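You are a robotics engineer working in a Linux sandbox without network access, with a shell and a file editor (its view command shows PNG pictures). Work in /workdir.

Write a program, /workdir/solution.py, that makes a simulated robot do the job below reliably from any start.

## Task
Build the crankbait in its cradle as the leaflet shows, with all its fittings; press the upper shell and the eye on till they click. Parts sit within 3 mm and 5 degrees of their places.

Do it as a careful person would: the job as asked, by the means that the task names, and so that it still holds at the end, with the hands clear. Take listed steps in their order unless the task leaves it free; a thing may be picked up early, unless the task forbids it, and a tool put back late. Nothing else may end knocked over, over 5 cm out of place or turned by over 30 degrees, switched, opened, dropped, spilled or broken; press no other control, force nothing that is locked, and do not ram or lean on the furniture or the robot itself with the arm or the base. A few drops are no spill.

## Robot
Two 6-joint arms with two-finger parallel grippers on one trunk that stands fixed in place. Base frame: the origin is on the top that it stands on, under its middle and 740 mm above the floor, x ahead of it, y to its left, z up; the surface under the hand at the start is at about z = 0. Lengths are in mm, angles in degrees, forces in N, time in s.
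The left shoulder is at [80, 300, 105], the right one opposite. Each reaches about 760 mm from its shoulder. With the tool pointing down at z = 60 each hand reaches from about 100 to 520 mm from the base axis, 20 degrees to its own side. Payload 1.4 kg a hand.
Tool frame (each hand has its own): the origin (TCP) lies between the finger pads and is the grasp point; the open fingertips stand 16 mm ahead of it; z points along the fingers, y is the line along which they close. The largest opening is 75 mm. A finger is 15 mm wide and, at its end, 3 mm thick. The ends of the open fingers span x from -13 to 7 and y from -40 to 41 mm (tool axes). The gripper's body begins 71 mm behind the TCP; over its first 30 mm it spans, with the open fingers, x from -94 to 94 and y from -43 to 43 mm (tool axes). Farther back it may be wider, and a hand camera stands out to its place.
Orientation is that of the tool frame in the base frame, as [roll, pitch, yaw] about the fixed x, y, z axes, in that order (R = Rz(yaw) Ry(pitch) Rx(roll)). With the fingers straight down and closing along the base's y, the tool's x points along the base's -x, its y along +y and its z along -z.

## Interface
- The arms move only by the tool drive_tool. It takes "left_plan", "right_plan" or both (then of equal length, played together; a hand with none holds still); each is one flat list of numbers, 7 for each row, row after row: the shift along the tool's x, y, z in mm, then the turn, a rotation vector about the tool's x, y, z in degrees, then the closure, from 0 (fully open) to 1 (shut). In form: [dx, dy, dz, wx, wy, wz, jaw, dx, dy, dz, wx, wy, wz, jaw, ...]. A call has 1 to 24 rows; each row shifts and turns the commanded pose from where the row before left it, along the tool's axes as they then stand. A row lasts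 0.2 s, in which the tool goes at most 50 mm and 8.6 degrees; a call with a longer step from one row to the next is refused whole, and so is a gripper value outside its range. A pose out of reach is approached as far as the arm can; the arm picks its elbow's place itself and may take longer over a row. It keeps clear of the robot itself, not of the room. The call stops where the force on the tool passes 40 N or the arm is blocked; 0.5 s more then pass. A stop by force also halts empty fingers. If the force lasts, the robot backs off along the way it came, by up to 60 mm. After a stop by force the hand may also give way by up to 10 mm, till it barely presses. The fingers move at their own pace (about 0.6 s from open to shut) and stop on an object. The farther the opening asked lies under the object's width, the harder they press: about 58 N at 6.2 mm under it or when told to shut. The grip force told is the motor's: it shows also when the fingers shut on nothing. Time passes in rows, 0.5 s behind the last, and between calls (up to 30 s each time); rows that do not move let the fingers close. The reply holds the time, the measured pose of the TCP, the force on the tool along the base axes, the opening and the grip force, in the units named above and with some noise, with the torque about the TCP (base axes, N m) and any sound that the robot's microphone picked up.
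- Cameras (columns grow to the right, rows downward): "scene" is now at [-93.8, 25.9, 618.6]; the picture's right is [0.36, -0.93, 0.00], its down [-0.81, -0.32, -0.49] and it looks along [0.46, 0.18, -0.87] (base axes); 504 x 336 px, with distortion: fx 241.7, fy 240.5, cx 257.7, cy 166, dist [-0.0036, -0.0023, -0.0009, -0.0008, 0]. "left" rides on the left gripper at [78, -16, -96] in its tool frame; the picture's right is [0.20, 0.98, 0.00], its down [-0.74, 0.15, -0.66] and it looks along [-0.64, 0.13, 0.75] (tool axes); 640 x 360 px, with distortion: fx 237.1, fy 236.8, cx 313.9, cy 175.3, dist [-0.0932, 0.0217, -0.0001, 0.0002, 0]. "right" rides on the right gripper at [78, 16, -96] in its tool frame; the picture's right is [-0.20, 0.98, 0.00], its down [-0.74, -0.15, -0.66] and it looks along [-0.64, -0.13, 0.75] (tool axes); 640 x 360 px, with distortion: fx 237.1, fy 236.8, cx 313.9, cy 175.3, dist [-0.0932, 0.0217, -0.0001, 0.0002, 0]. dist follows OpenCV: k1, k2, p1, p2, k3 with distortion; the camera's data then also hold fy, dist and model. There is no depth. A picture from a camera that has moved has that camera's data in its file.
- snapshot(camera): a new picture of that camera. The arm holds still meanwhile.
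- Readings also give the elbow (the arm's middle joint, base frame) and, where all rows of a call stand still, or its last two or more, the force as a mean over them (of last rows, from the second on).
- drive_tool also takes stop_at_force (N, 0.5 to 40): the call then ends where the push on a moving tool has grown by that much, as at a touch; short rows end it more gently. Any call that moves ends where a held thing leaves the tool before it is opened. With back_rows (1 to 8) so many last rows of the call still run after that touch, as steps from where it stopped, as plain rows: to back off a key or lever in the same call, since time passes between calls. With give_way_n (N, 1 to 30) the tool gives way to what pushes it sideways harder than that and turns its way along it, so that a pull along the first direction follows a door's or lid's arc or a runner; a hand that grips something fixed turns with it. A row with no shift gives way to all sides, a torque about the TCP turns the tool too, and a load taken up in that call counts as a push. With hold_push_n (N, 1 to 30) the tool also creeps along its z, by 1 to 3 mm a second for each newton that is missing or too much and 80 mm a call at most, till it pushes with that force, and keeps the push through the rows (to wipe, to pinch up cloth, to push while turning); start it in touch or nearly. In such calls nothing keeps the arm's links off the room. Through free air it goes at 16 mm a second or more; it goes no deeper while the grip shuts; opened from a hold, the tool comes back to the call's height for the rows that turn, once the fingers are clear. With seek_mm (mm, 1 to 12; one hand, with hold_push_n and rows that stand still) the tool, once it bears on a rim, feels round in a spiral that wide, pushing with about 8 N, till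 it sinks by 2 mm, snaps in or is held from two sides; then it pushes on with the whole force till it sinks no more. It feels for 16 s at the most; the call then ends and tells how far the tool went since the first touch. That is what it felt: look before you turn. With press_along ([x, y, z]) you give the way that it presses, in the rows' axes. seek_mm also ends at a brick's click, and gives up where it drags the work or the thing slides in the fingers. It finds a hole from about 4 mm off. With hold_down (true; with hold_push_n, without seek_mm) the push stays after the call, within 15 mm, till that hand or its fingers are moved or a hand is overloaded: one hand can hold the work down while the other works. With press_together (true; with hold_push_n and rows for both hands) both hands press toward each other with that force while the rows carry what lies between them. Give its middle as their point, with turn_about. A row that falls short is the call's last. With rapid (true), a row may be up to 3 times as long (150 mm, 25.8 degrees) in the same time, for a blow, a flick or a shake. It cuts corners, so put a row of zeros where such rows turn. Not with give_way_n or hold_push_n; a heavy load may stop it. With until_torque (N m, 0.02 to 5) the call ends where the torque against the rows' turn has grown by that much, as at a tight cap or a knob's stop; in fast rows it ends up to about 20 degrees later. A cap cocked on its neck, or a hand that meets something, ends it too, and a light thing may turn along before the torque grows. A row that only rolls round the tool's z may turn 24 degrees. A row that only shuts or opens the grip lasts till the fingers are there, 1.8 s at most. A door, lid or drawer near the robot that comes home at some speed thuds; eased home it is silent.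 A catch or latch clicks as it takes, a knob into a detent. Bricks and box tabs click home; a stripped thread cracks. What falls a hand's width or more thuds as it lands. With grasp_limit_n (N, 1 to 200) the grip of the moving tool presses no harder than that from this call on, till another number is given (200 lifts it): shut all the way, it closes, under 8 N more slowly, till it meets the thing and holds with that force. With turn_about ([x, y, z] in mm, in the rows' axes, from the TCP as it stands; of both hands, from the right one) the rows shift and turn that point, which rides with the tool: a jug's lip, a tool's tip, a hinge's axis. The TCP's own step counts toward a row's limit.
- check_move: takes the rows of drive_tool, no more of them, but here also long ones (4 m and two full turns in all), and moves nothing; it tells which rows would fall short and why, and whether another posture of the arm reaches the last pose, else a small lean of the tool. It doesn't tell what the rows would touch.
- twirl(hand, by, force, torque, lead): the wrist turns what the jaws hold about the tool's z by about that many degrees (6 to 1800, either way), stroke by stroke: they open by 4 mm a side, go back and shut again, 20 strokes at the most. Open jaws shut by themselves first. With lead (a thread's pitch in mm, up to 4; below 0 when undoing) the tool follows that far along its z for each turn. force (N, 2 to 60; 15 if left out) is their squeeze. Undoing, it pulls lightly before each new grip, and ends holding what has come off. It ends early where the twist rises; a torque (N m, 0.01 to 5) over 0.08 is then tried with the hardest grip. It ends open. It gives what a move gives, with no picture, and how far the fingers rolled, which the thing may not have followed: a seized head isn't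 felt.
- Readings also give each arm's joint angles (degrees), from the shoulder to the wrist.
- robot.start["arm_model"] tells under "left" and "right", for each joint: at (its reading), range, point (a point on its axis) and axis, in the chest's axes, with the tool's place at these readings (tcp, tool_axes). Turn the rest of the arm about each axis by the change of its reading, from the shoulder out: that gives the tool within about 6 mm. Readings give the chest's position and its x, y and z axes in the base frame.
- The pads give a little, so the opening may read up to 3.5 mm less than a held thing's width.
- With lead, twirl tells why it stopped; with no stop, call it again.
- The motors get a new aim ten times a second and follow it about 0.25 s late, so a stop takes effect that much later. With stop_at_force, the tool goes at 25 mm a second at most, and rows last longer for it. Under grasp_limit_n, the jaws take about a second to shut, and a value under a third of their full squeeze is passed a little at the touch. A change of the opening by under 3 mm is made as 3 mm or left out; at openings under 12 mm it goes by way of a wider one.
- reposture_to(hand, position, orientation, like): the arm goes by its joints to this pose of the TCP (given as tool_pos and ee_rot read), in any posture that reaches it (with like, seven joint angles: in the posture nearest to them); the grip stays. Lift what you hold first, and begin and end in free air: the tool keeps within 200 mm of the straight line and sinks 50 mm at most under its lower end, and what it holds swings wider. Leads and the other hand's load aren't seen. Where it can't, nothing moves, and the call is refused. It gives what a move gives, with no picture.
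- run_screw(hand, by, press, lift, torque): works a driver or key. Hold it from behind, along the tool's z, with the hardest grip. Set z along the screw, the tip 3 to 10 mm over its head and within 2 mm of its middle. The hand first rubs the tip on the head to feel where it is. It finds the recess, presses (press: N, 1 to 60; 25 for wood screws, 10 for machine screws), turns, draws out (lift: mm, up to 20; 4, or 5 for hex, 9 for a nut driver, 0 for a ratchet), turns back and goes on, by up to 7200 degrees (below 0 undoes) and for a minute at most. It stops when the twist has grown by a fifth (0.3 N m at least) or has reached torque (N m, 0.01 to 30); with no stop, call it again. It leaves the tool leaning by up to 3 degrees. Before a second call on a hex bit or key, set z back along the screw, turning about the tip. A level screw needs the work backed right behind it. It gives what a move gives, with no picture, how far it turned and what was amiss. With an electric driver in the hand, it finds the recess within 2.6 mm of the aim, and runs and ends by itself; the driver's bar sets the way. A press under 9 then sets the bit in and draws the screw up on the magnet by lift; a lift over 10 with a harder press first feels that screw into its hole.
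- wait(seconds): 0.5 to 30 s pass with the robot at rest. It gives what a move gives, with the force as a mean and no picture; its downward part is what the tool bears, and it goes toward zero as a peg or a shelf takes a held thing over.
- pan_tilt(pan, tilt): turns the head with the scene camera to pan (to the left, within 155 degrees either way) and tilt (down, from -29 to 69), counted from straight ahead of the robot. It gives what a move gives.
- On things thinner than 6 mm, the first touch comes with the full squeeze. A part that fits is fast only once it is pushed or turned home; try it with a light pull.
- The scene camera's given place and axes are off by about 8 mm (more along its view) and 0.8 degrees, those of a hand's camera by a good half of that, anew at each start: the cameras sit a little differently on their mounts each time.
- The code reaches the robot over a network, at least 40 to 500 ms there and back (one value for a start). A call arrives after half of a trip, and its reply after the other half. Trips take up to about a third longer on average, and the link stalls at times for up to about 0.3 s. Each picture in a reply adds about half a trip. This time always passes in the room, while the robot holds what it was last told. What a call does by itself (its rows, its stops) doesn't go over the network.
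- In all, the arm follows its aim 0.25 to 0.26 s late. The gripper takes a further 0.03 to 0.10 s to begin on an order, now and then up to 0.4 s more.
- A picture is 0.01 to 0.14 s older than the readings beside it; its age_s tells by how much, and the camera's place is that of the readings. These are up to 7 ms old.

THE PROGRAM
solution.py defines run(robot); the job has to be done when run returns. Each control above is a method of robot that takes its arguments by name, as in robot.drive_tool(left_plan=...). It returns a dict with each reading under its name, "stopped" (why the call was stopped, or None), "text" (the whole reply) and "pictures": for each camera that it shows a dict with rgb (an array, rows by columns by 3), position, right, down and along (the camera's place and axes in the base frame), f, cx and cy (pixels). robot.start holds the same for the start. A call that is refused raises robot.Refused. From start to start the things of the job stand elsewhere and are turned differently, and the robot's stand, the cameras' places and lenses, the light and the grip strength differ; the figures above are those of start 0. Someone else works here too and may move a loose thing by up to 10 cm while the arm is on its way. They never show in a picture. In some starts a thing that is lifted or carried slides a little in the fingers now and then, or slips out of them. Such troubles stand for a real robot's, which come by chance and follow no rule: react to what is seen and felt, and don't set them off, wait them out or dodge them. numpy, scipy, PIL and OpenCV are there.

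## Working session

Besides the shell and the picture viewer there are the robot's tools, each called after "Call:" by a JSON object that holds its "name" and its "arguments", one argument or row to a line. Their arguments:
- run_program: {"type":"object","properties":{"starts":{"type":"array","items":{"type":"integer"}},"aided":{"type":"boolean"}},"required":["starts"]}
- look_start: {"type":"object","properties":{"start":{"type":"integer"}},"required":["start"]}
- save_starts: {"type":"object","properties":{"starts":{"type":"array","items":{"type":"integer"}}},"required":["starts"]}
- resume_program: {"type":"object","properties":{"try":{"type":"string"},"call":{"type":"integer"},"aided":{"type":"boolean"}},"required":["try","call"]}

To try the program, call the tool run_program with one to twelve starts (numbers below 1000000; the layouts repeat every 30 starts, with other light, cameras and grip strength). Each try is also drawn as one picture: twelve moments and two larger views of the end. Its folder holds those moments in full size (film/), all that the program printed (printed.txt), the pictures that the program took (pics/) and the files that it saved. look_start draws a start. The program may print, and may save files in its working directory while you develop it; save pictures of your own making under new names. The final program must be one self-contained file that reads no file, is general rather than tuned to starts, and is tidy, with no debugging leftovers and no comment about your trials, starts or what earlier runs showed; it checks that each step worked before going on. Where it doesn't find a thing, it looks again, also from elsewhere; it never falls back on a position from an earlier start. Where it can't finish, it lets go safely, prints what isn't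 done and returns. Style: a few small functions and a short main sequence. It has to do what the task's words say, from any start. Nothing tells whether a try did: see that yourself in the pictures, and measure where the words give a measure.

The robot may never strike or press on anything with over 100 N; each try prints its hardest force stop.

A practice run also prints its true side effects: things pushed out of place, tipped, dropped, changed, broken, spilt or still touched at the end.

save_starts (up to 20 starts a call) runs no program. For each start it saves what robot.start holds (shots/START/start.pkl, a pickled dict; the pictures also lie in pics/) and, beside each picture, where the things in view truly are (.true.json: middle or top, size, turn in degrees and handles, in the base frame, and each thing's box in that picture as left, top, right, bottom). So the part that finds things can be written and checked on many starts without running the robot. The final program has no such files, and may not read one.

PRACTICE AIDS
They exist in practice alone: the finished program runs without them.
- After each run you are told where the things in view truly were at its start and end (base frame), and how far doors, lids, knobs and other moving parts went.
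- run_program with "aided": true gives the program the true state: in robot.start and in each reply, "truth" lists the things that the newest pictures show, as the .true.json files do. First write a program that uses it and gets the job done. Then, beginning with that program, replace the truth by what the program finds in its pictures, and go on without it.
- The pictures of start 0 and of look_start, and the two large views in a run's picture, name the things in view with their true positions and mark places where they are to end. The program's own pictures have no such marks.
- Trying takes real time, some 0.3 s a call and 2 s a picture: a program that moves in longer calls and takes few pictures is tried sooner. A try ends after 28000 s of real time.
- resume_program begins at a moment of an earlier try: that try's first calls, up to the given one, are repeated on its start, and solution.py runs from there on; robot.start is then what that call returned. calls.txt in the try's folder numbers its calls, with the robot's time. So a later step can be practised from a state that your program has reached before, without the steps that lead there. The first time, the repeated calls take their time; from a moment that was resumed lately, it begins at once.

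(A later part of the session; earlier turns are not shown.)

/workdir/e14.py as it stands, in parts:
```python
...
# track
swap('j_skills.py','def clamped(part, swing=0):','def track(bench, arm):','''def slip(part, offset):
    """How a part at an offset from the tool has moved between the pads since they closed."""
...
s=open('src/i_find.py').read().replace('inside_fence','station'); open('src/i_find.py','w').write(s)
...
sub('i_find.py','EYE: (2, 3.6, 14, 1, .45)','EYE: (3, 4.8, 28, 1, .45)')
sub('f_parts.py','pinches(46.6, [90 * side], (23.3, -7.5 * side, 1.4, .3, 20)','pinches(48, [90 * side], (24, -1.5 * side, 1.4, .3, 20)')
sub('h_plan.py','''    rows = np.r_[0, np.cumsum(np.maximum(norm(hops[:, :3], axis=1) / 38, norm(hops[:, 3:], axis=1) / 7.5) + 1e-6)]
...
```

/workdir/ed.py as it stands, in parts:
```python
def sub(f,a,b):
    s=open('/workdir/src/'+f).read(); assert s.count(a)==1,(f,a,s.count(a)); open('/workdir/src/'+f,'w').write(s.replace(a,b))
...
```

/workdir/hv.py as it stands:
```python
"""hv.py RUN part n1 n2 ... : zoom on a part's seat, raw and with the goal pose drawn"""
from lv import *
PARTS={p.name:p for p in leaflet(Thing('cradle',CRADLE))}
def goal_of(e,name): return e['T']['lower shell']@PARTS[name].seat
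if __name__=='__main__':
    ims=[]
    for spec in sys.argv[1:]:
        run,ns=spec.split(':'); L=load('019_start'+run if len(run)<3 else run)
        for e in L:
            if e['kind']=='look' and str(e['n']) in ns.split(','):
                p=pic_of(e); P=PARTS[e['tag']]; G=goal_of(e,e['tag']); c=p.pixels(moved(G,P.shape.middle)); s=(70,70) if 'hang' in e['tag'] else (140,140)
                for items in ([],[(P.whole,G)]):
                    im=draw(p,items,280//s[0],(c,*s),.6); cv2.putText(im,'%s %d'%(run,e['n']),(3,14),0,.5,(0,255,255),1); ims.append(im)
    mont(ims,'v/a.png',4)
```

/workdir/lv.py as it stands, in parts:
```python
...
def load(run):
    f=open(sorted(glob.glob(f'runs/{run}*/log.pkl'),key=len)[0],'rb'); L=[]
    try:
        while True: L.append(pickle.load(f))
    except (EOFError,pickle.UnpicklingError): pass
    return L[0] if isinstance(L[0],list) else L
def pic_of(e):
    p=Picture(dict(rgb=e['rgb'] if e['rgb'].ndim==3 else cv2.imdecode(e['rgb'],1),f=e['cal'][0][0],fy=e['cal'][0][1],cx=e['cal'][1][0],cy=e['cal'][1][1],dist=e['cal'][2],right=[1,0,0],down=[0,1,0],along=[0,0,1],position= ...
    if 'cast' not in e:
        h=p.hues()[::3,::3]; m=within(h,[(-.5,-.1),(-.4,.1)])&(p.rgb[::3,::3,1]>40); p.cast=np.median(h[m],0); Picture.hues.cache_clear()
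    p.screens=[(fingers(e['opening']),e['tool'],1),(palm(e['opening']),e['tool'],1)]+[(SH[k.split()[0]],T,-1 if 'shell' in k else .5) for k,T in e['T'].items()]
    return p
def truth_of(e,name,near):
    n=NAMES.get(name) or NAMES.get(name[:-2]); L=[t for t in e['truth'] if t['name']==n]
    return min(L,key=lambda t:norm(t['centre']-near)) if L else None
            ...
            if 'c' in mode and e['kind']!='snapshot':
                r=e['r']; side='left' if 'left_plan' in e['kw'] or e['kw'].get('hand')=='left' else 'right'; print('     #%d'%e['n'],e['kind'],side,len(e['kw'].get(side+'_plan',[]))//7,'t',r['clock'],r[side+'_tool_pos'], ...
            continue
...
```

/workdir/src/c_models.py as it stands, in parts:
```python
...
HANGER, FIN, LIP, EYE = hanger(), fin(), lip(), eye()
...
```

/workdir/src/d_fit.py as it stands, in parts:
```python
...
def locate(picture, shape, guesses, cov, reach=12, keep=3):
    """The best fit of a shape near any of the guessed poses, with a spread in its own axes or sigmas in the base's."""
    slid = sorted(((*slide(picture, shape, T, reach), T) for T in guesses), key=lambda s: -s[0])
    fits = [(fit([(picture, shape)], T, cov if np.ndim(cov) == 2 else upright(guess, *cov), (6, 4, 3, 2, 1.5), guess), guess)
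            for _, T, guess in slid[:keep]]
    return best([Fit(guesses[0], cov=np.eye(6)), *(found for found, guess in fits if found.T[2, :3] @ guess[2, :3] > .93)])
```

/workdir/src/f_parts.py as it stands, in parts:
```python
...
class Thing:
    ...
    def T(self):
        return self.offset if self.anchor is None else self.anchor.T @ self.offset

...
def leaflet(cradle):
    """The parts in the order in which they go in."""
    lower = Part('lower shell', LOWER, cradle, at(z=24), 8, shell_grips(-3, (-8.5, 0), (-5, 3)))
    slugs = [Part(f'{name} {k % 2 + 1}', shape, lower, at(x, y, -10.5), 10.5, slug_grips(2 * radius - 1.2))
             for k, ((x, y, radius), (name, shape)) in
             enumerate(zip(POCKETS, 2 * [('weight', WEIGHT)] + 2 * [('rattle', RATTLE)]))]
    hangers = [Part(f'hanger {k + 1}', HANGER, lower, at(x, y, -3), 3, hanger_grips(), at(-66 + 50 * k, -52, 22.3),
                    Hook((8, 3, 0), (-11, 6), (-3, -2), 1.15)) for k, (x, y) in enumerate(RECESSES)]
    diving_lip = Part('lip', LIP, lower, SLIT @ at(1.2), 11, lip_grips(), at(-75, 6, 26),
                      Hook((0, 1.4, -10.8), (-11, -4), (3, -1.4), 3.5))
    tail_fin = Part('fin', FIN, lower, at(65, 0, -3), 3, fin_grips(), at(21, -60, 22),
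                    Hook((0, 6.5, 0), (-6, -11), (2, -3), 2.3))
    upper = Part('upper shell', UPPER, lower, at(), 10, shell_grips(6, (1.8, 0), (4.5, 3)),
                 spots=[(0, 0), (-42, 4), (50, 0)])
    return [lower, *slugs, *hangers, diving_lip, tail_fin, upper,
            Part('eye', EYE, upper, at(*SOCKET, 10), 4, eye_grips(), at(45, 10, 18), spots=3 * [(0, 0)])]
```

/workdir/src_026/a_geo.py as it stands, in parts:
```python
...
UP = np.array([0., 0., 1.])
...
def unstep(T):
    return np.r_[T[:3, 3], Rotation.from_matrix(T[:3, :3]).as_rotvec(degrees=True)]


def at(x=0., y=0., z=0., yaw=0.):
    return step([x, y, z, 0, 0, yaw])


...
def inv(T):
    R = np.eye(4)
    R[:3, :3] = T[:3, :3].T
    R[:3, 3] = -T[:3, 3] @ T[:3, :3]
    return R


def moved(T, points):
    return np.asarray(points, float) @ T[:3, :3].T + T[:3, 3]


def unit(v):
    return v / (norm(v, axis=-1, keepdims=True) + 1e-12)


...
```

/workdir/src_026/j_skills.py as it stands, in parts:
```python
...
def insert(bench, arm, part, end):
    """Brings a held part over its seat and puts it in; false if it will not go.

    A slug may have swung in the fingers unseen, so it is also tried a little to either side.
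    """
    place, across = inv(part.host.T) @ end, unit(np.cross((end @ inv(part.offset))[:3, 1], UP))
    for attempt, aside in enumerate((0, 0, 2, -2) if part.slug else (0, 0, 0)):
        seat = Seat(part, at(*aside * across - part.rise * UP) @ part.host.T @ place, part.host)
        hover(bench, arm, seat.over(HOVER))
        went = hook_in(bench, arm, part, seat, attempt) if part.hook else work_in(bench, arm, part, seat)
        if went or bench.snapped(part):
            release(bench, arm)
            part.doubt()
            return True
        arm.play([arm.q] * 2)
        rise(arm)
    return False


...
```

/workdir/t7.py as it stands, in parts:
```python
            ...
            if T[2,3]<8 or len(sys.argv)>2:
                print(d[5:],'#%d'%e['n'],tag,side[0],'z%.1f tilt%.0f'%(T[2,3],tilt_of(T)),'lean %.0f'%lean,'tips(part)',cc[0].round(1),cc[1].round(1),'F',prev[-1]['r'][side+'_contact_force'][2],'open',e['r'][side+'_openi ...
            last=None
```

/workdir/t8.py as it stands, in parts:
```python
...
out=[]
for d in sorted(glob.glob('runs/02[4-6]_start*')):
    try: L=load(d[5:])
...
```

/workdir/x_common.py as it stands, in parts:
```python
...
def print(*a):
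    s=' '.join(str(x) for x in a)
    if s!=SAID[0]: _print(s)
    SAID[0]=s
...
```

```bash
cd /workdir && cat iv.py | head -30; cat > t11.py <<'EOF'
import subprocess,glob,re,numpy as np
from lv import *
for d in sorted(glob.glob('runs/02[3-6]_start*')):
    try: L=load(d[5:])
    except Exception: continue
    last=None; moves=[]
    for i,e in enumerate(L):
        if e['tag']!='upper shell': continue
        if e['kind']=='look' and 'line_up' in e['where']: last=e; moves=[]; before=[x for x in L[:i] if x['kind']=='drive_tool'][-1]
        if e['kind']=='drive_tool': moves.append(e)
        if e['kind']=='note' and e['text'].startswith('work_in') and last:
            lo,up=last['T']['lower shell'],last['T']['upper shell']; b=(inv(lo)@up)
            tu,tl=truth_of(last,'upper shell',up[:3,3]),truth_of(last,'lower shell',lo[:3,3])
            side=last['side']; d1=lo[:3,:3].T@(np.array(moves[0]['r'][side+'_tool_pos'])-before['r'][side+'_tool_pos'])
            t=lo[:3,:3].T@(np.array(tu['centre'])-tl['centre']) if tu and tl else np.full(3,np.nan)
            ax=lo[:3,:3].T@last['tool'][:3,2]; gx=(inv(up)@last['tool']@[1,0,11,1])[0]; tx=(lo[:3,:3].T@last['tool'][:3,0])[0]
            print(d[5:],e['text'][8:13],'belief',b[:3,3].round(1),unstep(b)[3:].round(1),'true',t.round(1),'step',d1.round(1),'axis %.2f at %.0f tx %.0f'%(ax[0],gx,tx),e['text'][13:].split('q')[0])
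            last=None
EOF
python t11.py | cut -c1-200
```

```text
"""iv.py RUN a b : believed minus true pose of the tagged part, relative to the lower shell"""
from hv import *
def rel(e):
    P=PARTS[e['tag']]; S=e['T']['lower shell']; mid=moved(e['T'][e['tag']],P.whole.middle) if e['tag'] in e['T'] else None
    t=truth_of(e,e['tag'],mid if mid is not None else S[:3,3]); c=[x for x in e['truth'] if x['name']=='lure cradle']
    if not t or not c or mid is None: return ''
    C=at(*c[0]['centre'][:2],0,c[0]['yaw'])@at(-12,0,24); g=moved(P.seat if e['tag']!='eye' else P.seat,P.whole.middle)
    B=inv(S@P.seat)@e['T'][e['tag']]
    return 'belief %s rot %s | true %s y%d t%d'%((moved(inv(S),mid)-g).round(1),unstep(B)[3:].round(0),(moved(inv(C),t['centre'])-g).round(0),wrap(t['yaw']-c[0]['yaw']-yaw_of(P.seat)),t['tilt'])
if __name__=='__main__':
    L=load('019_start'+sys.argv[1] if len(sys.argv[1])<3 else sys.argv[1]); np.set_printoptions(precision=1)
    for e in L:
        if e['kind']=='look' and int(sys.argv[2])<=e['n']<=int(sys.argv[3]):
            f=[f for f in e['fits'] if f[0] and f[0][0].lower()[:3]==e['tag'][:3]]
            print(e['n'],''.join(c for c in e['where'] if not c.isdigit()),e['side'][0],'F%.0f'%e['push'],''.join(s[0] for s in e['seen']),'s%.2f'%f[-1][2] if f else '',rel(e))
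024_start35 False belief [-0.5  0.1 13.8] [-0.  -0.2 -0.1] true [-1. -0. 25.] step [ 0.1  0.7 -3.4] axis 0.01 at -17 tx -1  [-3.8 -1.4  9.7] 
024_start35 True  belief [ 0.3  0.2 13.8] [-0.1 -0.2 -0. ] true [ 0.  0. 25.] step [-0.6  0.8 -5.6] axis 0.02 at -17 tx -1 [0.3 0.  1.3] 
024_start51 False belief [ 0.1  0.1 14.2] [-0.1  0.  -0.2] true [ 0.  0. 26.] step [-1.2  0.3 -4.2] axis -0.17 at -16 tx -1  [-3.4 -0.1  9.9] 
024_start51 True  belief [ 0.5  0.4 13.9] [-0.  -0.1 -0.1] true [ 0.  0. 25.] step [-2.1  0.3 -4.3] axis -0.17 at -16 tx -1 [ 0.2 -0.4  1.6] 
024_start59 True  belief [ 0.7  0.  12.1] [0.5 0.1 0. ] true [ 0.8 -0.5 23. ] step [ 0.5  0.6 -3.5] axis 0.16 at -15 tx 1 [1.2 0.1 1.6] 
025_start30 False belief [-0.1 -0.2 12. ] [-0.   0.1 -0.2] true [-1.4 -0.  23. ] step [-1.  -0.3 -2.4] axis -0.01 at -17 tx -1  [-3.4 -0.   9.9] 
025_start30 True  belief [-0.1  0.2 14.8] [-0.1  0.1  0. ] true [-0.7  0.7 26. ] step [ 0.1 -0.5 -5.2] axis -0.00 at -17 tx -1 [ 0.5 -0.2  1.8] 
025_start31 False belief [ 0.2 -0.2 13.9] [-0.2 -0.1 -0.2] true [ 0.9  0.3 26. ] step [-1.  -0.5 -4.4] axis -0.16 at -16 tx -1  [-3.2  0.3  9.7] 
025_start31 True  belief [ 0.3 -0.  14. ] [ 0.1  0.1 -0. ] true [ 0.9  0.3 26. ] step [-0.6 -0.5 -4.5] axis -0.16 at -16 tx -1 [-0.4  0.8  1.1] 
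025_start32 False belief [ 0.7  0.9 13. ] [0.4 0.2 0.2] true [-1.8  1.4 25. ] step [-0.1  0.  -3.1] axis 0.64 at 18 tx -1  [-0.5  0.7  9.7] 
025_start32 False belief [-1.   0.1 13.4] [0.1 0.1 0.1] true [-1.3  0.5 25. ] step [ 0.7 -0.9 -3.1] axis 0.66 at 19 tx -1  [ 2.4 -0.2  4.6] 
025_start32 True  belief [ 0.6 -0.9 14.2] [-0.5  0.   0.6] true [-1.8 -0.9 26. ] step [-0.   0.1 -4.6] axis 0.69 at 18 tx -1 [1.6 0.3 1.3] 
025_start33 True  belief [ 0.1 -0.1 13.4] [0.  0.1 0.1] true [ 1.  0. 25.] step [ 0.2 -0.4 -3.7] axis -0.00 at -17 tx -1 [-0.  -0.2  0.9] 
025_start40 True  belief [-0.  -0.2 13.1] [ 0.1 -0.1 -0.1] true [ 0.  0. 25.] step [ 1.   0.1 -3.1] axis 0.16 at -14 tx 1 [ 1.  -0.6  1.3] 
025_start41 True  belief [ 0.9  0.5 13.5] [-0.1 -0.2  0. ] true [ 1. -0. 25.] step [-1.2 -0.8 -3.9] axis -0.28 at -31 tx -1 [0.3 0.  1.5] 
025_start54 True  belief [-0.4  0.4 14.7] [-0.2  0.1 -0.2] true [ 0.1  1.  26. ] step [ 0.8  1.3 -3.7] axis 0.17 at -14 tx 1 [ 0.8 -0.7  1.1] 
025_start56 False belief [-0.   0.6 13.9] [-0.   0.2 -0. ] true [-0.2  1.  25. ] step [-1.4 -0.1 -3.8] axis -0.16 at -17 tx -1  [-3.7 -0.1  9.9] 
025_start56 True  belief [ 0.   0.1 14.4] [ 0.1  0.2 -0.2] true [ 0.  0. 26.] step [-0.8 -0.9 -5.5] axis -0.16 at -17 tx -1 [ 0.4 -0.4  1.4] 
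026_start34 True  belief [-0.  -0.4 13.4] [ 0.1  0.1 -0.1] true [-0.2 -1.  24. ] step [ 2.   0.2 -3.2] axis -0.37 at 58 tx -1 [-0.4 -0.6  2.3] 
026_start38 True  belief [ 0.6 -0.5 12.7] [ 0.1 -0.1  0. ] true [ 1. -0. 24.] step [ 0.   0.2 -1.7] axis 0.16 at -14 tx 1 [ 0.8 -0.5  2. ] 
026_start39 True  belief [ 0.2  0.1 14.8] [ 0.3 -0.1 -0. ] true [-0.8  0.6 27. ] step [-1.2 -0.4 -5.6] axis -0.17 at -16 tx -1 [ 0.4 -1.   1.2] 
026_start44 False belief [-0.5  0.5 13.4] [ 0.1 -0.1 -0.3] true [-0.4  0.9 25. ] step [-1.6 -0.  -3. ] axis -0.17 at -18 tx -1  [-4.3  0.2  9.9] 
026_start44 True  belief [-0.   0.4 13.3] [ 0.  -0.1 -0.3] true [-0.4  0.9 24. ] step [-1.3  0.6 -4.3] axis -0.17 at -18 tx -1 [ 0.1 -0.2  2.1] 
026_start46 True  belief [ 0.4 -0.3 14.6] [-0.1 -0.  -0.2] true [ 1.  -0.2 26. ] step [ 0.5 -0.9 -6. ] axis 0.18 at -15 tx -1 [0.6 0.  1.3] 
026_start48 True  belief [-0.4  0.1 13.1] [ 0.1 -0.2  0.1] true [ 0.  0. 24.] step [ 1.1  0.6 -3.3] axis 0.17 at -13 tx 1 [ 1.8 -0.2  1.3] 
026_start52 False belief [ 0.4  0.5 13.8] [ 0. -0.  0.] true [ 0.2  1.  25. ] step [-1.6  0.5 -3.2] axis -0.18 at -16 tx -1  [-2.7  0.6  9.8] 
026_start52 True  belief [-0.3  0.1 14. ] [ 0.1 -0.   0.2] true [ 0.  0. 26.] step [ 0.1  0.6 -5. ] axis -0.18 at -16 tx -1 [-0.1 -0.7  1.3] 
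026_start66 False belief [-0.7  0.4 13.2] [ 0.   0.1 -0.2] true [-1.4 -1.5 25. ] step [ 0.3 -0.6 -3.5] axis -0.16 at -16 tx -1  [-3.5 -0.2  8.2] 
026_start66 True  belief [ 0.6 -0.1 14.6] [-0.2  0.1 -0.2] true [ 0.1 -1.4 27. ] step [ 0.3  0.6 -4.4] axis -0.16 at -16 tx -1 [0.4 1.  0.5] 
026_start73 False belief [ 0.1  0.  14.1] [-0.2 -0.   0. ] true [-0.6 -0.8 26. ] step [-1.  -0.6 -4.2] axis -0.17 at -17 tx -1  [-3.9 -0.   9.7] 
026_start73 False belief [ 0.1 -0.2 13.4] [-0.1  0.2 -0.1] true [ 0.  0. 24.] step [-1.8 -0.4 -3.2] axis -0.17 at -17 tx -1  [-3.4 -0.7  9.7] 
026_start73 False belief [-0.5  0.  12.6] [-0.2  0.1 -0.1] true [-1.4 -0.2 24. ] step [-0.7 -0.7 -2.2] axis -0.17 at -17 tx -1  [-3.1  0.   9.9] 
026_start73 False belief [ 0.5 -0.5 13.3] [-0.2 -0.1  0.2] true [-0.8  0.6 25. ] step [-1.7 -1.1 -4.6] axis -0.17 at -18 tx -1  [-3.2 -0.2  9.7] 
026_start73 False belief [-0.1  0.4 13.4] [0.1 0.  0.2] true [-1.6  1.2 25. ] step [-0.8  0.3 -2.8] axis -0.17 at -17 tx -1  [-4.   0.3  9.9] 
026_start73 True  belief [-0.2  0.2 13.5] [-0.   0.1  0.2] true [-0.8  0.6 25. ] step [-0.5 -0.3 -3.4] axis -0.17 at -17 tx -1 [-0.6 -0.4  0.9] 
026_start77 True  belief [ 1.4 -0.7 18.2] [-0.3 -0.   0.1] true [ 1.8 -1.3 30. ] step [ -2.5   1.1 -11.2] axis 0.20 at -14 tx 1 [ 1.  -0.6  1.5] 
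026_start79 True  belief [ 0.6 -0.5 14.3] [ 0.1 -0.2 -0.1] true [ 0.  0. 26.] step [-0.5  1.8 -7.1] axis 0.35 at 19 tx -1 [0.6 0.3 0.5] 
```

```bash
cd /workdir && python - <<'EOF'
from ed import *
sub('f_parts.py',"UPPER, lower, at(), 10,","UPPER, lower, at(.6), 10,")
sub('j_skills.py',"enumerate((0, 0, 2, -2) if part.slug else (0, 0, 0))","enumerate((0, .7, 2, -2) if part.slug else (0, .7, 0))")
EOF
cat t5.py | head -30; for s in 38 73 77; do echo == $s; python lv.py 026_start$s 0 900 c | awk '/ eye /{f=1} f' | grep -v "refit\|examine" | sed -n '1,200p' | grep -B1 -A1 "line_up\|work_in\|>>" | cut -c1-170 | head -48; done
```

```text
from hv import *
np.set_printoptions(precision=1)
out=[]
for d in sorted(glob.glob('runs/02[3-5]_start*')):
    if not os.path.exists(d+'/log.pkl'): continue
    run=d.split('/')[1]; L=load(run); off0=None; sc=[]; line=''
    for e in L:
        if e['tag']!='eye': continue
        if e['kind']=='look':
            e['run']=run; out.append(e)
            if e['where'].startswith('track<pick'): off0=inv(e['tool'])@e['T']['eye']; sc=[]
            if e['where'].startswith('track'): sc+=[max(f[2] for f in e['fits'] if f[0]==['EYE'])]
            if e['where'].split('<')[1].startswith('work_in') and off0 is not None:
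                t=truth_of(e,'eye',e['T']['eye'][:3,3]); c=[x for x in e['truth'] if x['name']=='lure cradle']
                if not t or not c: continue
                C=at(*c[0]['centre'][:2],0,c[0]['yaw'])@at(-12,0,24); S=e['T']['upper shell']; g=np.r_[SOCKET,14]
                tm=moved(inv(C),t['centre'])-g; b=moved(inv(S)@e['T']['eye'],[0,0,4])-g; b0=moved(inv(S)@e['tool']@off0,[0,0,4])-g
                print('\n'+run[1:3],run[9:],e['n'],'true',tm,t['tilt'],'tracked',b,'pickonly',b0,np.round(sc,2).tolist(),end=' ')
        elif e['kind']=='note' and e['text'].startswith(('seated','press')): print(e['text'][:3]+e['text'].split()[1][0],end=' ')
pickle.dump(out,open('eye.pkl','wb'))
== 38
     #505 drive_tool left 12 t 1030.2 [397.5, 254.5, 62.8] F [-0.7, -0.4, -0.2] open 10.7 42.7 
#506 eye watch<line_up<work_in l tip [382.1 249.2  47.2] o10.7 F-0.2 cu 
     #507 drive_tool left 12 t 1034.5 [396.8, 255.6, 62.5] F [-1.1, 0.7, -0.4] open 10.7 42.7 
#508 eye watch<line_up<work_in l tip [382.1 250.7  46.5] o10.7 F-0.4 cu 
     #509 drive_tool left 12 t 1038.8 [398.0, 256.0, 62.8] F [-1.0, -0.4, 0.0] open 10.7 42.4 
#510 eye watch<line_up<work_in l tip [382.8 251.3  47.2] o10.7 F0.0 cu 
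     #511 drive_tool left 5 t 1041.7 [396.5, 255.8, 57.9] F [-1.2, 0.5, -1.0] open 10.7 42.5 
     #512 drive_tool left 12 t 1044.7 [398.9, 256.5, 56.7] F [0.2, -0.5, 0.8] open 10.7 42.5 
#513 eye watch<work_in<g l tip [383.3 251.5  41. ] o10.7 F0.8 cu 
  >> work_in True [-0.1  0.4  2.1] q [  5.  16. 101.  64.  70. -98.]
     #514 drive_tool left 2 t 1046.8 [398.6, 256.4, 56.9] F [-0.6, 0.0, 0.1] open 10.7 42.4 
--
#522 eye view<seated<g l tip [388.2 265.7  73.9] o22.6 F0.4 cu fit [382.8 252.5  35.8] y-178.1 t4.7 s0.16 n279 true [397, 259, 42] y-126 t0
  >> seated False
     #523 drive_tool left 5 t 1065.0 [409.1, 278.6, 83.4] F [-0.8, -0.1, -0.8] open 22.6 0.2 
--
     #544 drive_tool left 14 t 1113.5 [396.3, 249.8, 61.9] F [-0.5, 0.5, 0.2] open 10.7 42.6 
#545 eye watch<line_up<work_in l tip [383.5 254.5  44.6] o10.7 F0.2 clu 
     #546 drive_tool left 12 t 1117.8 [397.2, 251.4, 63.5] F [-1.7, 0.9, 0.1] open 10.7 43.3 
#547 eye watch<line_up<work_in l tip [384.2 256.   46.4] o10.7 F0.1 cl 
     #548 drive_tool left 5 t 1120.1 [396.2, 250.5, 59.4] F [-0.5, 0.4, -1.8] open 10.7 43.0 
     #549 drive_tool left 12 t 1123.1 [397.2, 250.5, 57.9] F [-0.1, 0.3, 1.3] open 10.7 42.6 
#550 eye watch<work_in<g l tip [384.3 255.5  40.6] o10.7 F1.3 c 
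  >> work_in True [0.1 0.2 2.5] q [ 21.  11. 110.  55. 100. -98.]
     #551 drive_tool left 2 t 1125.4 [397.2, 250.7, 58.0] F [-1.0, -0.8, 0.4] open 10.7 43.1 
--
#557 eye view<seated<g l tip [383.3 253.4 100.1] o22.6 F0.7 c fit [383.8 253.7  37.6] y-176.5 t7.1 s0.70 n198 true [397, 255, 41] y11 t0
  >> seated True
     #558 drive_tool left 1 t 1141.0 [394.6, 253.3, 117.2] F [1.2, 0.0, 0.0] open 0.0 0.0 
--
     #565 drive_tool left 8 t 1161.7 [393.2, 251.5, 89.2] F [2.7, -0.5, 0.5] open 0.0 0.1 
  >> press True (0, 0)
     #566 drive_tool left 14 t 1165.3 [310.6, 390.3, 544.2] F [-1.6, -0.3, 1.2] open 0.0 0.0 
== 73
     #724 drive_tool left 14 t 1587.9 [250.3, 226.6, 61.8] F [-0.6, 0.7, 0.4] open 10.6 43.5 
#725 eye watch<line_up<work_in l tip [241.4 221.5  46.8] o10.6 F0.4 clu 
     #726 drive_tool left 5 t 1590.5 [250.0, 227.1, 56.8] F [0.6, -0.9, 1.1] open 10.6 43.4 
     #727 drive_tool left 12 t 1593.7 [249.8, 226.7, 56.7] F [2.2, 0.5, 1.0] open 10.6 43.6 
#728 eye watch<work_in<g l tip [240.9 221.2  41.7] o10.6 F1.0 clu 
  >> work_in True [-0.2  0.   2.6] q [  7.  12. 115.  72.  80.  30.]
     #729 drive_tool left 2 t 1595.8 [249.8, 226.7, 56.8] F [0.6, -0.2, 1.0] open 10.6 43.6 
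--
#735 eye view<seated<g l tip [254.4 206.8  71.8] o22.6 F-1.7 cbu fit [243.  222.1  37.3] y-50.5 t8.5 s0.70 n198 true [249, 226, 41] y100 t0
  >> seated True
     #736 drive_tool left 1 t 1612.5 [258.8, 212.4, 87.6] F [-0.6, 1.7, 0.3] open 0.0 45.9 
--
     #744 drive_tool left 8 t 1640.7 [241.8, 227.7, 92.4] F [-2.0, -0.5, -0.9] open 0.0 45.8 
  >> press False (0, 0)
     #745 drive_tool left 1 t 1641.9 [241.9, 227.7, 92.4] F [0.1, 0.4, 0.4] open 0.0 46.5 
--
     #753 drive_tool left 8 t 1668.9 [241.6, 223.6, 91.7] F [-1.2, 0.6, -0.1] open 0.0 45.7 
  >> press False (0, 0)
     #754 drive_tool left 1 t 1670.2 [241.7, 223.3, 91.6] F [-0.5, 0.1, -0.2] open 0.0 45.8 
--
     #762 drive_tool left 8 t 1696.5 [244.0, 222.6, 92.0] F [-0.7, -0.2, -0.5] open 0.0 45.8 
  >> press False (0, 0)
     #763 drive_tool left 3 t 1698.4 [239.9, 265.4, 78.2] F [1.7, 0.0, 1.4] open 0.0 46.8 
--
     #784 drive_tool left 7 t 1746.0 [194.4, 28.7, 57.6] F [0.2, 0.3, -0.4] open 22.6 0.0 
  >> set_down 
     #785 drive_tool left 3 t 1748.1 [224.7, 28.5, 74.2] F [-1.4, 1.0, -1.2] open 22.6 0.1 
--
     #803 drive_tool left 14 t 1785.8 [246.4, 228.6, 61.7] F [-0.6, 0.0, -0.4] open 10.4 44.4 
#804 eye watch<line_up<work_in l tip [241.1 226.1  45.2] o10.4 F-0.4 cbu 
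     #805 drive_tool left 12 t 1790.6 [247.8, 228.0, 61.9] F [0.2, 0.2, 0.1] open 10.4 44.4 
#806 eye watch<line_up<work_in l tip [242.2 225.5  45.4] o10.4 F0.1 cbu 
     #807 drive_tool left 12 t 1794.8 [247.4, 228.0, 61.2] F [-1.8, 1.0, 0.3] open 10.4 45.1 
#808 eye watch<line_up<work_in l tip [241.8 225.5  44.7] o10.4 F0.3 cbu 
     #809 drive_tool left 12 t 1798.9 [247.9, 228.3, 61.6] F [-1.9, 0.4, -0.7] open 10.4 44.2 
#810 eye watch<line_up<work_in l tip [242.3 225.9  45. ] o10.4 F-0.7 cbu 
     #811 drive_tool left 5 t 1802.4 [246.5, 229.6, 57.8] F [-0.2, -0.8, 1.1] open 10.4 44.4 
     #812 drive_tool left 12 t 1805.5 [246.8, 228.9, 57.7] F [0.8, -1.2, 1.6] open 10.4 44.9 
#813 eye watch<work_in<g l tip [241.3 226.9  41.2] o10.4 F1.6 cb 
  >> work_in False [-2.6 -0.9  3.7] q [ 29.   5. 118.  67.  94. -22.]
     #814 drive_tool left 2 t 1807.5 [246.4, 229.2, 57.9] F [-1.2, 0.6, -0.1] open 10.4 44.8 
--
     #818 drive_tool left 14 t 1816.6 [247.5, 227.3, 62.1] F [0.3, 0.2, -0.7] open 10.4 44.8 
#819 eye watch<line_up<work_in l tip [242.3 225.3  45.8] o10.4 F-0.7 cbu 
     #820 drive_tool left 12 t 1820.8 [248.4, 228.1, 61.8] F [-0.6, 0.1, -0.1] open 10.4 44.9 
#821 eye watch<line_up<work_in l tip [242.9 225.4  45.4] o10.4 F-0.1 cbu 
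     #822 drive_tool left 5 t 1823.5 [248.1, 227.9, 56.7] F [2.2, -0.8, 0.6] open 10.4 44.9 
     #823 drive_tool left 12 t 1826.6 [248.5, 228.0, 56.7] F [-0.3, -0.5, 0.1] open 10.4 44.5 
== 77
     #437 drive_tool right 14 t 930.6 [287.1, -146.8, 66.0] F [0.1, 0.5, 0.3] open 10.4 40.7 
#438 eye watch<line_up<work_in r tip [ 285.8 -136.9   46.3] o10.4 F0.3 clu 
     #439 drive_tool right 12 t 934.8 [288.6, -147.0, 65.6] F [0.3, 0.1, -1.1] open 10.4 39.8 
#440 eye watch<line_up<work_in r tip [ 288.1 -137.2   45.8] o10.4 F-1.1 cu 
     #441 drive_tool right 12 t 939.5 [288.0, -147.4, 66.7] F [1.0, 1.8, 0.6] open 10.4 40.0 
#442 eye watch<line_up<work_in r tip [ 286.7 -137.1   46.7] o10.4 F0.6 clu 
     #443 drive_tool right 5 t 942.2 [287.0, -148.6, 61.2] F [-0.5, -0.4, 0.0] open 10.4 39.7 
     #444 drive_tool right 12 t 945.4 [287.2, -148.2, 60.9] F [-1.4, -1.3, 1.2] open 10.4 39.9 
#445 eye watch<work_in<g r tip [ 287.  -139.4   41. ] o10.4 F1.2 cu 
  >> work_in False [-1.8 -0.7  2.6] q [ 43.  19. 101.  71.  96. -36.]
     #446 drive_tool right 2 t 947.4 [287.8, -149.2, 61.0] F [0.4, -0.6, 0.4] open 10.4 39.9 
--
     #450 drive_tool right 14 t 956.0 [287.4, -146.2, 66.3] F [0.0, 0.8, -0.6] open 10.4 39.7 
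#451 eye watch<line_up<work_in r tip [ 286.2 -135.8   46.6] o10.4 F-0.6 cu 
     #452 drive_tool right 12 t 960.9 [287.3, -148.3, 66.3] F [-1.6, -1.9, -0.9] open 10.4 40.3 
#453 eye watch<line_up<work_in r tip [ 286.6 -138.6   46.4] o10.4 F-0.9 cu 
     #454 drive_tool right 12 t 965.8 [288.4, -148.2, 66.3] F [-1.6, -2.2, -0.3] open 10.4 40.2 
#455 eye watch<line_up<work_in r tip [ 287.2 -137.9   46.3] o10.4 F-0.3 cu 
     #456 drive_tool right 5 t 969.2 [287.5, -147.8, 62.4] F [2.1, 1.0, 0.8] open 10.4 40.5 
     #457 drive_tool right 12 t 972.3 [287.9, -147.9, 61.0] F [-0.1, 0.0, 0.6] open 10.4 40.1 
#458 eye watch<work_in<g r tip [ 287.1 -138.2   41.1] o10.4 F0.6 cu 
  >> work_in True [-0.5 -0.6  2.8] q [ 43.  19. 101.  71.  96. -36.]
     #459 drive_tool right 2 t 975.0 [287.7, -147.7, 61.1] F [-0.4, 0.0, -1.5] open 10.4 40.1 
--
#465 eye view<seated<g r tip [ 289.4 -139.4   96. ] o22.6 F-1.0 cbu fit [ 287.6 -136.3   37.2] y9.4 t14.0 s0.54 n198 true [288, -137, 41] y-50 t22
  >> seated True
     #466 drive_tool right 1 t 991.9 [291.0, -147.8, 111.8] F [0.2, 1.0, -0.9] open 0.0 0.6 
--
     #474 drive_tool right 8 t 1018.7 [286.5, -139.0, 93.4] F [-0.8, 1.2, 0.7] open 0.0 0.5 
  >> press False (0, 0)
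     #475 drive_tool right 1 t 1019.9 [286.4, -139.4, 93.7] F [0.4, -1.4, -0.6] open 0.0 0.2 
--
     #481 drive_tool right 8 t 1036.0 [286.0, -144.8, 97.0] F [1.5, 1.7, -0.2] open 0.0 0.8 
  >> press True (0, 0)
     #482 drive_tool right 17 t 1040.3 [306.0, -390.2, 543.2] F [-1.1, -0.6, 1.3] open 0.0 0.5 
```

```bash
cd /workdir && python lv.py 026_start73 735 766 c | cut -c1-170; python lv.py 026_start73 735 766 v >/dev/null; python lv.py 026_start73 826 850 c | cut -c1-170
```

```text
#735 eye view<seated<g l tip [254.4 206.8  71.8] o22.6 F-1.7 cbu fit [243.  222.1  37.3] y-50.5 t8.5 s0.70 n198 true [249, 226, 41] y100 t0
  >> seated True
     #736 drive_tool left 1 t 1612.5 [258.8, 212.4, 87.6] F [-0.6, 1.7, 0.3] open 0.0 45.9 
     #737 drive_tool left 11 t 1615.6 [244.3, 224.5, 93.0] F [-1.1, 0.2, -0.6] open 0.0 45.8 
#738 eye hover<press<g l tip [238.5 219.9  77.3] o0.0 F-0.6 cb 
     #739 drive_tool left 14 t 1621.0 [243.0, 227.5, 67.5] F [-1.2, 0.7, -1.2] open 0.0 45.9 
#740 eye press<g<<genexpr> l tip [237.7 223.6  51.4] o0.0 F-1.2 cbl 
     #741 drive_tool left 23 t 1627.5 [242.6, 227.8, 59.1] F [-0.3, 0.0, 18.7] open 0.0 45.8 
     #742 drive_tool left 23 t 1632.9 [243.1, 227.6, 58.2] F [-2.0, 0.2, 25.2] open 0.0 46.0 
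     #743 drive_tool left 23 t 1638.3 [241.6, 228.1, 55.9] F [-1.1, -0.1, 30.7] open 0.0 45.7 
     #744 drive_tool left 8 t 1640.7 [241.8, 227.7, 92.4] F [-2.0, -0.5, -0.9] open 0.0 45.8 
  >> press False (0, 0)
     #745 drive_tool left 1 t 1641.9 [241.9, 227.7, 92.4] F [0.1, 0.4, 0.4] open 0.0 46.5 
     #746 drive_tool left 6 t 1644.1 [246.5, 224.3, 96.1] F [1.9, 0.7, 1.5] open 0.0 45.5 
#747 eye hover<press<g l tip [239.5 220.   80.9] o0.0 F1.5 clu 
     #748 drive_tool left 14 t 1648.7 [247.3, 224.5, 67.9] F [-0.4, -0.8, 0.4] open 0.0 45.9 
#749 eye press<g<<genexpr> l tip [240.5 219.5  52.8] o0.0 F0.4 cu 
     #750 drive_tool left 23 t 1655.8 [243.6, 225.2, 58.5] F [-0.5, 0.7, 17.4] open 0.0 46.0 
     #751 drive_tool left 23 t 1661.2 [242.9, 225.6, 56.6] F [0.1, 0.5, 26.9] open 0.0 45.8 
     #752 drive_tool left 23 t 1666.5 [241.7, 225.1, 54.7] F [-0.8, 1.0, 30.5] open 0.0 46.0 
     #753 drive_tool left 8 t 1668.9 [241.6, 223.6, 91.7] F [-1.2, 0.6, -0.1] open 0.0 45.7 
  >> press False (0, 0)
     #754 drive_tool left 1 t 1670.2 [241.7, 223.3, 91.6] F [-0.5, 0.1, -0.2] open 0.0 45.8 
     #755 drive_tool left 6 t 1672.5 [249.4, 224.5, 94.3] F [2.1, -1.1, 0.6] open 0.0 46.3 
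#756 eye hover<press<g l tip [242.4 219.4  79.2] o0.0 F0.6 cu 
     #757 drive_tool left 14 t 1677.0 [249.9, 221.2, 66.3] F [-1.9, -1.1, -0.8] open 0.0 45.6 
#758 eye press<g<<genexpr> l tip [243.4 215.6  51.6] o0.0 F-0.8 cu 
     #759 drive_tool left 23 t 1683.2 [246.1, 223.5, 57.9] F [0.3, -1.1, 19.4] open 0.0 45.9 
     #760 drive_tool left 23 t 1688.5 [243.3, 224.0, 54.8] F [0.3, 0.0, 24.0] open 0.0 46.1 
     #761 drive_tool left 24 t 1694.1 [243.0, 223.7, 54.4] F [-0.2, 0.2, 30.0] open 0.0 45.4 
     #762 drive_tool left 8 t 1696.5 [244.0, 222.6, 92.0] F [-0.7, -0.2, -0.5] open 0.0 45.8 
  >> press False (0, 0)
     #763 drive_tool left 3 t 1698.4 [239.9, 265.4, 78.2] F [1.7, 0.0, 1.4] open 0.0 46.8 
#764 eye view<examine<find l tip [233.6 259.   62.8] o0.0 F1.4 cu fit [248.9 218.3  39.4] y-85.0 t90.4 s0.47 n62 true [251, 225, 41] y109 t0
     #765 drive_tool left 23 t 1705.6 [259.7, 210.6, 91.7] F [0.4, -0.3, 0.4] open 0.0 45.7 
#766 eye view<examine<find l tip [255.3 204.6  76.4] o0.0 F0.4 cbu fit [246.4 220.8  36.6] y-5.3 t6.8 s0.85 n96 true [251, 225, 41] y109 t0
     #826 drive_tool left 1 t 1830.3 [248.1, 227.4, 56.6] F [0.6, 0.2, 0.1] open 15.4 0.0 
     #827 drive_tool left 7 t 1832.5 [249.0, 227.6, 92.8] F [0.9, -0.6, -0.7] open 22.4 0.0 
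     #828 drive_tool left 18 t 1837.4 [247.3, 254.8, 87.8] F [1.2, -0.4, -0.3] open 22.4 0.0 
#829 eye view<seated<g l tip [241.  251.3  72.8] o22.4 F-0.3 cu 
     #830 drive_tool left 20 t 1843.6 [259.1, 220.1, 119.0] F [-1.9, 1.5, -1.3] open 22.4 0.1 
#831 eye view<seated<g l tip [255.2 214.9 103.3] o22.4 F-1.3 cbu fit [244.9 223.3  37.3] y-51.0 t0.6 s0.70 n192 true [250, 227, 41] y-170 t0
  >> seated True
     #832 drive_tool left 1 t 1846.7 [259.5, 219.1, 118.7] F [-0.7, 0.9, -1.8] open 0.0 46.1 
     #833 drive_tool left 10 t 1849.6 [247.7, 223.2, 96.7] F [1.5, -0.2, 0.4] open 0.0 46.0 
#834 eye hover<press<g l tip [241.5 218.4  81. ] o0.0 F0.4 cb 
     #835 drive_tool left 14 t 1854.9 [244.3, 227.7, 67.0] F [-0.7, 0.2, -0.3] open 0.0 46.3 
#836 eye press<g<<genexpr> l tip [238.9 223.7  50.5] o0.0 F-0.3 cbu 
     #837 drive_tool left 23 t 1862.0 [242.4, 227.5, 59.0] F [-0.2, -0.1, 17.3] open 0.0 45.7 
     #838 drive_tool left 23 t 1867.4 [242.9, 227.4, 58.5] F [-0.4, -0.5, 25.6] open 0.0 46.1 
     #839 drive_tool left 23 t 1872.8 [242.7, 227.7, 56.7] F [-0.1, 0.5, 30.2] open 0.0 46.2 
     #840 drive_tool left 8 t 1875.1 [245.1, 226.5, 93.8] F [-0.3, -0.5, -0.7] open 0.0 45.8 
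  >> press False (0, 0)
     #841 drive_tool left 1 t 1876.4 [245.2, 226.5, 93.8] F [0.9, 0.1, -0.5] open 0.0 46.4 
     #842 drive_tool left 6 t 1878.6 [247.8, 224.5, 96.5] F [1.6, -0.2, 1.2] open 0.0 45.5 
#843 eye hover<press<g l tip [241.1 220.5  80.6] o0.0 F1.2 c 
     #844 drive_tool left 14 t 1883.2 [246.5, 222.1, 68.1] F [-0.3, -0.7, 0.5] open 0.0 45.8 
#845 eye press<g<<genexpr> l tip [240.5 218.   52.7] o0.0 F0.5 cl 
     #846 drive_tool left 23 t 1889.6 [245.6, 224.1, 58.4] F [-0.1, 0.7, 17.3] open 0.0 46.3 
     #847 drive_tool left 7 t 1891.8 [248.0, 222.2, 95.6] F [0.5, -0.9, 1.1] open 0.0 45.7 
  >> press True (0, 0)
     #848 drive_tool left 15 t 1895.7 [305.3, 391.2, 540.8] F [0.2, -0.9, -2.6] open 0.0 46.0 
```

View /workdir/v/a.png

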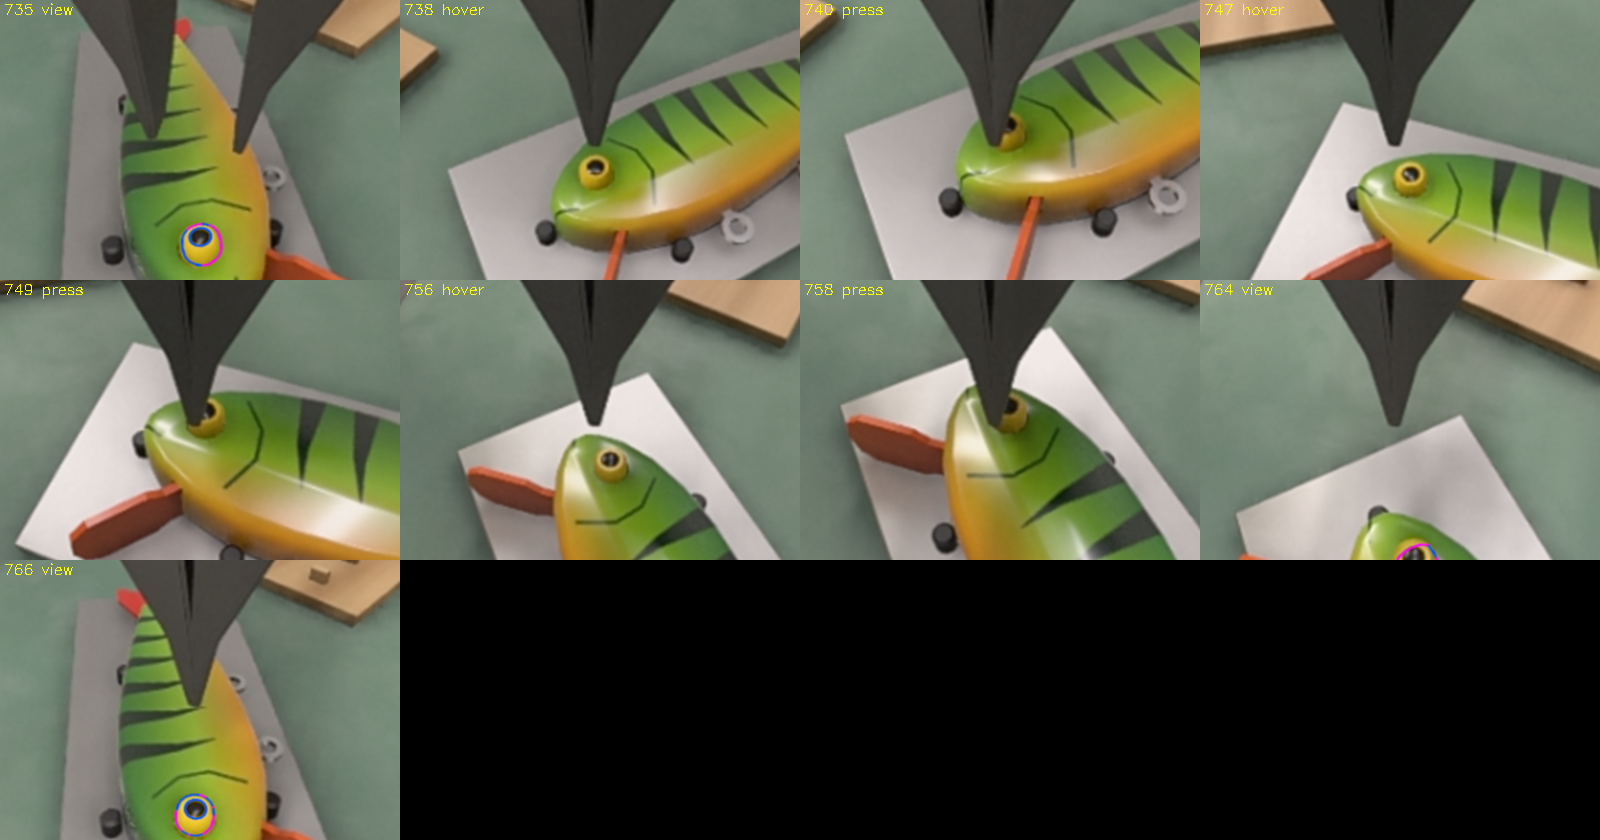

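```bash
cd /workdir && cat > t12.py <<'EOF'
from lv import *
np.set_printoptions(precision=1)
for d in sorted(glob.glob('runs/02[4-6]_start*')):
    try: L=load(d[5:])
    except Exception: continue
    for i,e in enumerate(L):
        if e['tag']=='eye' and e['kind']=='look' and e['where'].startswith('press'):
            p=pic_of(e); p.screens=[s for s in p.screens if s[0] is not EYE]
            T=at(z=1)@e['T']['eye']; f=locate(p,EYE,[T],(3,3,.3,1,1,1),12)
            top=moved(T,[0,0,8]); W=e['tool']; side=e['side']
            c=moved(W,[(7,0,16),(-4.5,0,16)]); lean=np.degrees(np.arcsin((c[1,2]-c[0,2])/11.5))
            ay=W[:3,1]; ax=unit(np.cross(UP,ay)); A=np.array([ax,ay,UP])
            low=c[c[:,2].argmin()]
            nxt=[x for x in L[i+1:] if x['kind'] in('drive_tool','note')]
            r0=[x for x in L[:i] if x['kind']=='drive_tool'][-1]['r'][side+'_tool_pos']; s=''
            for x in nxt:
                if x['kind']=='note': s+=x['text'][6:11]; break
                if x['where'].startswith('bear'): s+=' %s %.0f'%(A@(np.array(x['r'][side+'_tool_pos'])-r0),x['r'][side+'_contact_force'][2])
            print(d[7:].replace('_start',' '),e['n'],side[0],'lean %.0f'%lean,'mid-eye',A@(c.mean(0)-top),'seen',(A@(moved(f.T,[0,0,8])-top))[:2],'%.2f'%f.score,s)
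EOF
python t12.py | cut -c1-200
```

```text
4 35 490 r lean -15 mid-eye [4.8 0.7 9.1] seen [-0.5 -0.5] 0.77  [ 1.9 -0.9 -3.5] -2 [ 3.5  1.3 -3.5] -2False
4 35 554 l lean -5 mid-eye [7.2 0.1 7.1] seen [0. 0.] 0.00  [ 1.4 -0.7 -3.8] 1 [ 1.3 -0.5 -5. ] 1True 
4 51 733 l lean -5 mid-eye [6.5 1.2 9.2] seen [ 3.3 -4.3] 0.32  [ 1.  -0.7 -5.8] 1 [ 0.8 -0.6 -5.7] -0False
4 59 609 l lean -5 mid-eye [5.6 0.7 8.4] seen [-0.8  0.7] 0.53  [-0.2 -1.4 -6. ] -0True 
5 30 577 l lean -5 mid-eye [ 6.2 -0.3  8.4] seen [ 4.8 -7.3] 0.15  [-0.   0.7 -8.4] 18True 
5 31 501 r lean -5 mid-eye [ 5.8 -2.1  8.7] seen [-2.2 -0.3] 0.80  [-1.7  0.7 -9.3] 17True 
5 32 649 l lean -5 mid-eye [7.1 1.1 7.9] seen [-2.5  0.6] 0.18  [-2.7 -0.8 -7. ] 19True 
5 33 484 r lean -5 mid-eye [5.1 1.3 7.8] seen [-4.6  5.4] 0.16  [-1.8  1.  -7.3] 18True 
5 40 749 l lean -5 mid-eye [6.8 1.8 8.1] seen [-1.7  0.1] 0.82  [-2.5  0.2 -9.3] 17True 
5 41 469 l lean -5 mid-eye [6.  1.2 7.6] seen [ 4.3 -5.3] 0.26  [ 0.2  1.  -8.8] 18True 
5 54 444 r lean -5 mid-eye [ 5.  -0.2  7.4] seen [4.2 9.3] 0.04  [ -2.4  -0.5 -10.3] 15True 
5 56 449 l lean -5 mid-eye [4.9 0.8 8.6] seen [ 5.5 -3.2] 0.28  [-0.1 -0.7 -8.9] 20True 
6 34 538 l lean -5 mid-eye [4.  1.9 8.2] seen [ 2.9 -2. ] 0.36  [ 0.8 -0.5 -8. ] 20True 
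6 38 562 l lean -5 mid-eye [ 6.2 -1.4  7.9] seen [-1.6 -5.8] 0.24  [ 0.7  0.9 -8.8] 17 [  0.7  -0.1 -10.8] 24True 
6 39 438 l lean -5 mid-eye [4.7 1.2 7.6] seen [3.1 1.9] 0.13  [ 0.9  0.2 -7.8] 19 [ 0.5  0.2 -8.9] 28True 
6 44 457 l lean -5 mid-eye [ 6.3 -1.1  9. ] seen [-0.5 -5.3] 0.33  [-0.1  1.6 -8.7] 18 [-0.2  0.7 -9.8] 26True 
6 46 589 l lean -5 mid-eye [ 6.4 -1.2  9. ] seen [0. 0.] 0.00  [-2.5 -0.6 -9.6] 18True 
6 48 519 l lean -5 mid-eye [6.8 0.9 8.4] seen [-0.9  1.5] 0.59  [-0.8  0.6 -9.9] 19True 
6 52 479 l lean -5 mid-eye [4.1 0.3 8.7] seen [1.4 2.3] 0.27  [ 1.   0.8 -9.1] 19True 
6 66 519 r lean -5 mid-eye [6.3 0.1 8.6] seen [-1.4 -0.1] 0.87  [-1.8 -0.3 -8.6] 18True 
6 73 740 l lean -5 mid-eye [6.6 1.2 8.4] seen [0. 0.] 0.00  [ 0.4  0.3 -8.4] 19 [-0.1  0.1 -9.3] 25 [  1.4   0.6 -11.6] 31False
6 73 749 l lean -5 mid-eye [5.2 0.4 9.8] seen [-2.3  0.3] 0.48  [ 2.1  3.2 -9.4] 17 [  2.3   3.9 -11.3] 27 [  3.5   4.5 -13.2] 30False
6 73 758 l lean -5 mid-eye [6.9 1.4 8.6] seen [-0.7  0.1] 0.53  [-2.3  3.8 -8.4] 19 [ -2.8   6.6 -11.5] 24 [ -2.5   6.9 -11.9] 30False
6 73 836 l lean -5 mid-eye [4.7 1.3 7.5] seen [0. 0.] 0.00  [ 1.9 -0.2 -8. ] 17 [ 1.4 -0.3 -8.5] 26 [  1.6   0.  -10.3] 30False
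6 73 845 l lean -5 mid-eye [ 5.4 -1.   9.8] seen [-4.5 -0.1] 0.67  [-0.8  2.1 -9.7] 17True 
6 77 470 r lean -5 mid-eye [ 5.8 -0.9  8. ] seen [-2.5 -1.5] 0.94  [-1.3  1.  -7. ] 18 [-1.5  1.5 -7.5] 27 [ -0.7   1.3 -10.8] 31False
6 77 479 r lean -5 mid-eye [ 5.9 -1.2  8.7] seen [-2.5 -1. ] 0.94  [-0.7  1.3 -9.4] 17True 
6 79 554 l lean -5 mid-eye [ 4.  -1.8  9. ] seen [0. 0.] 0.00  [ -0.5   0.2 -10.2] 16True 
```

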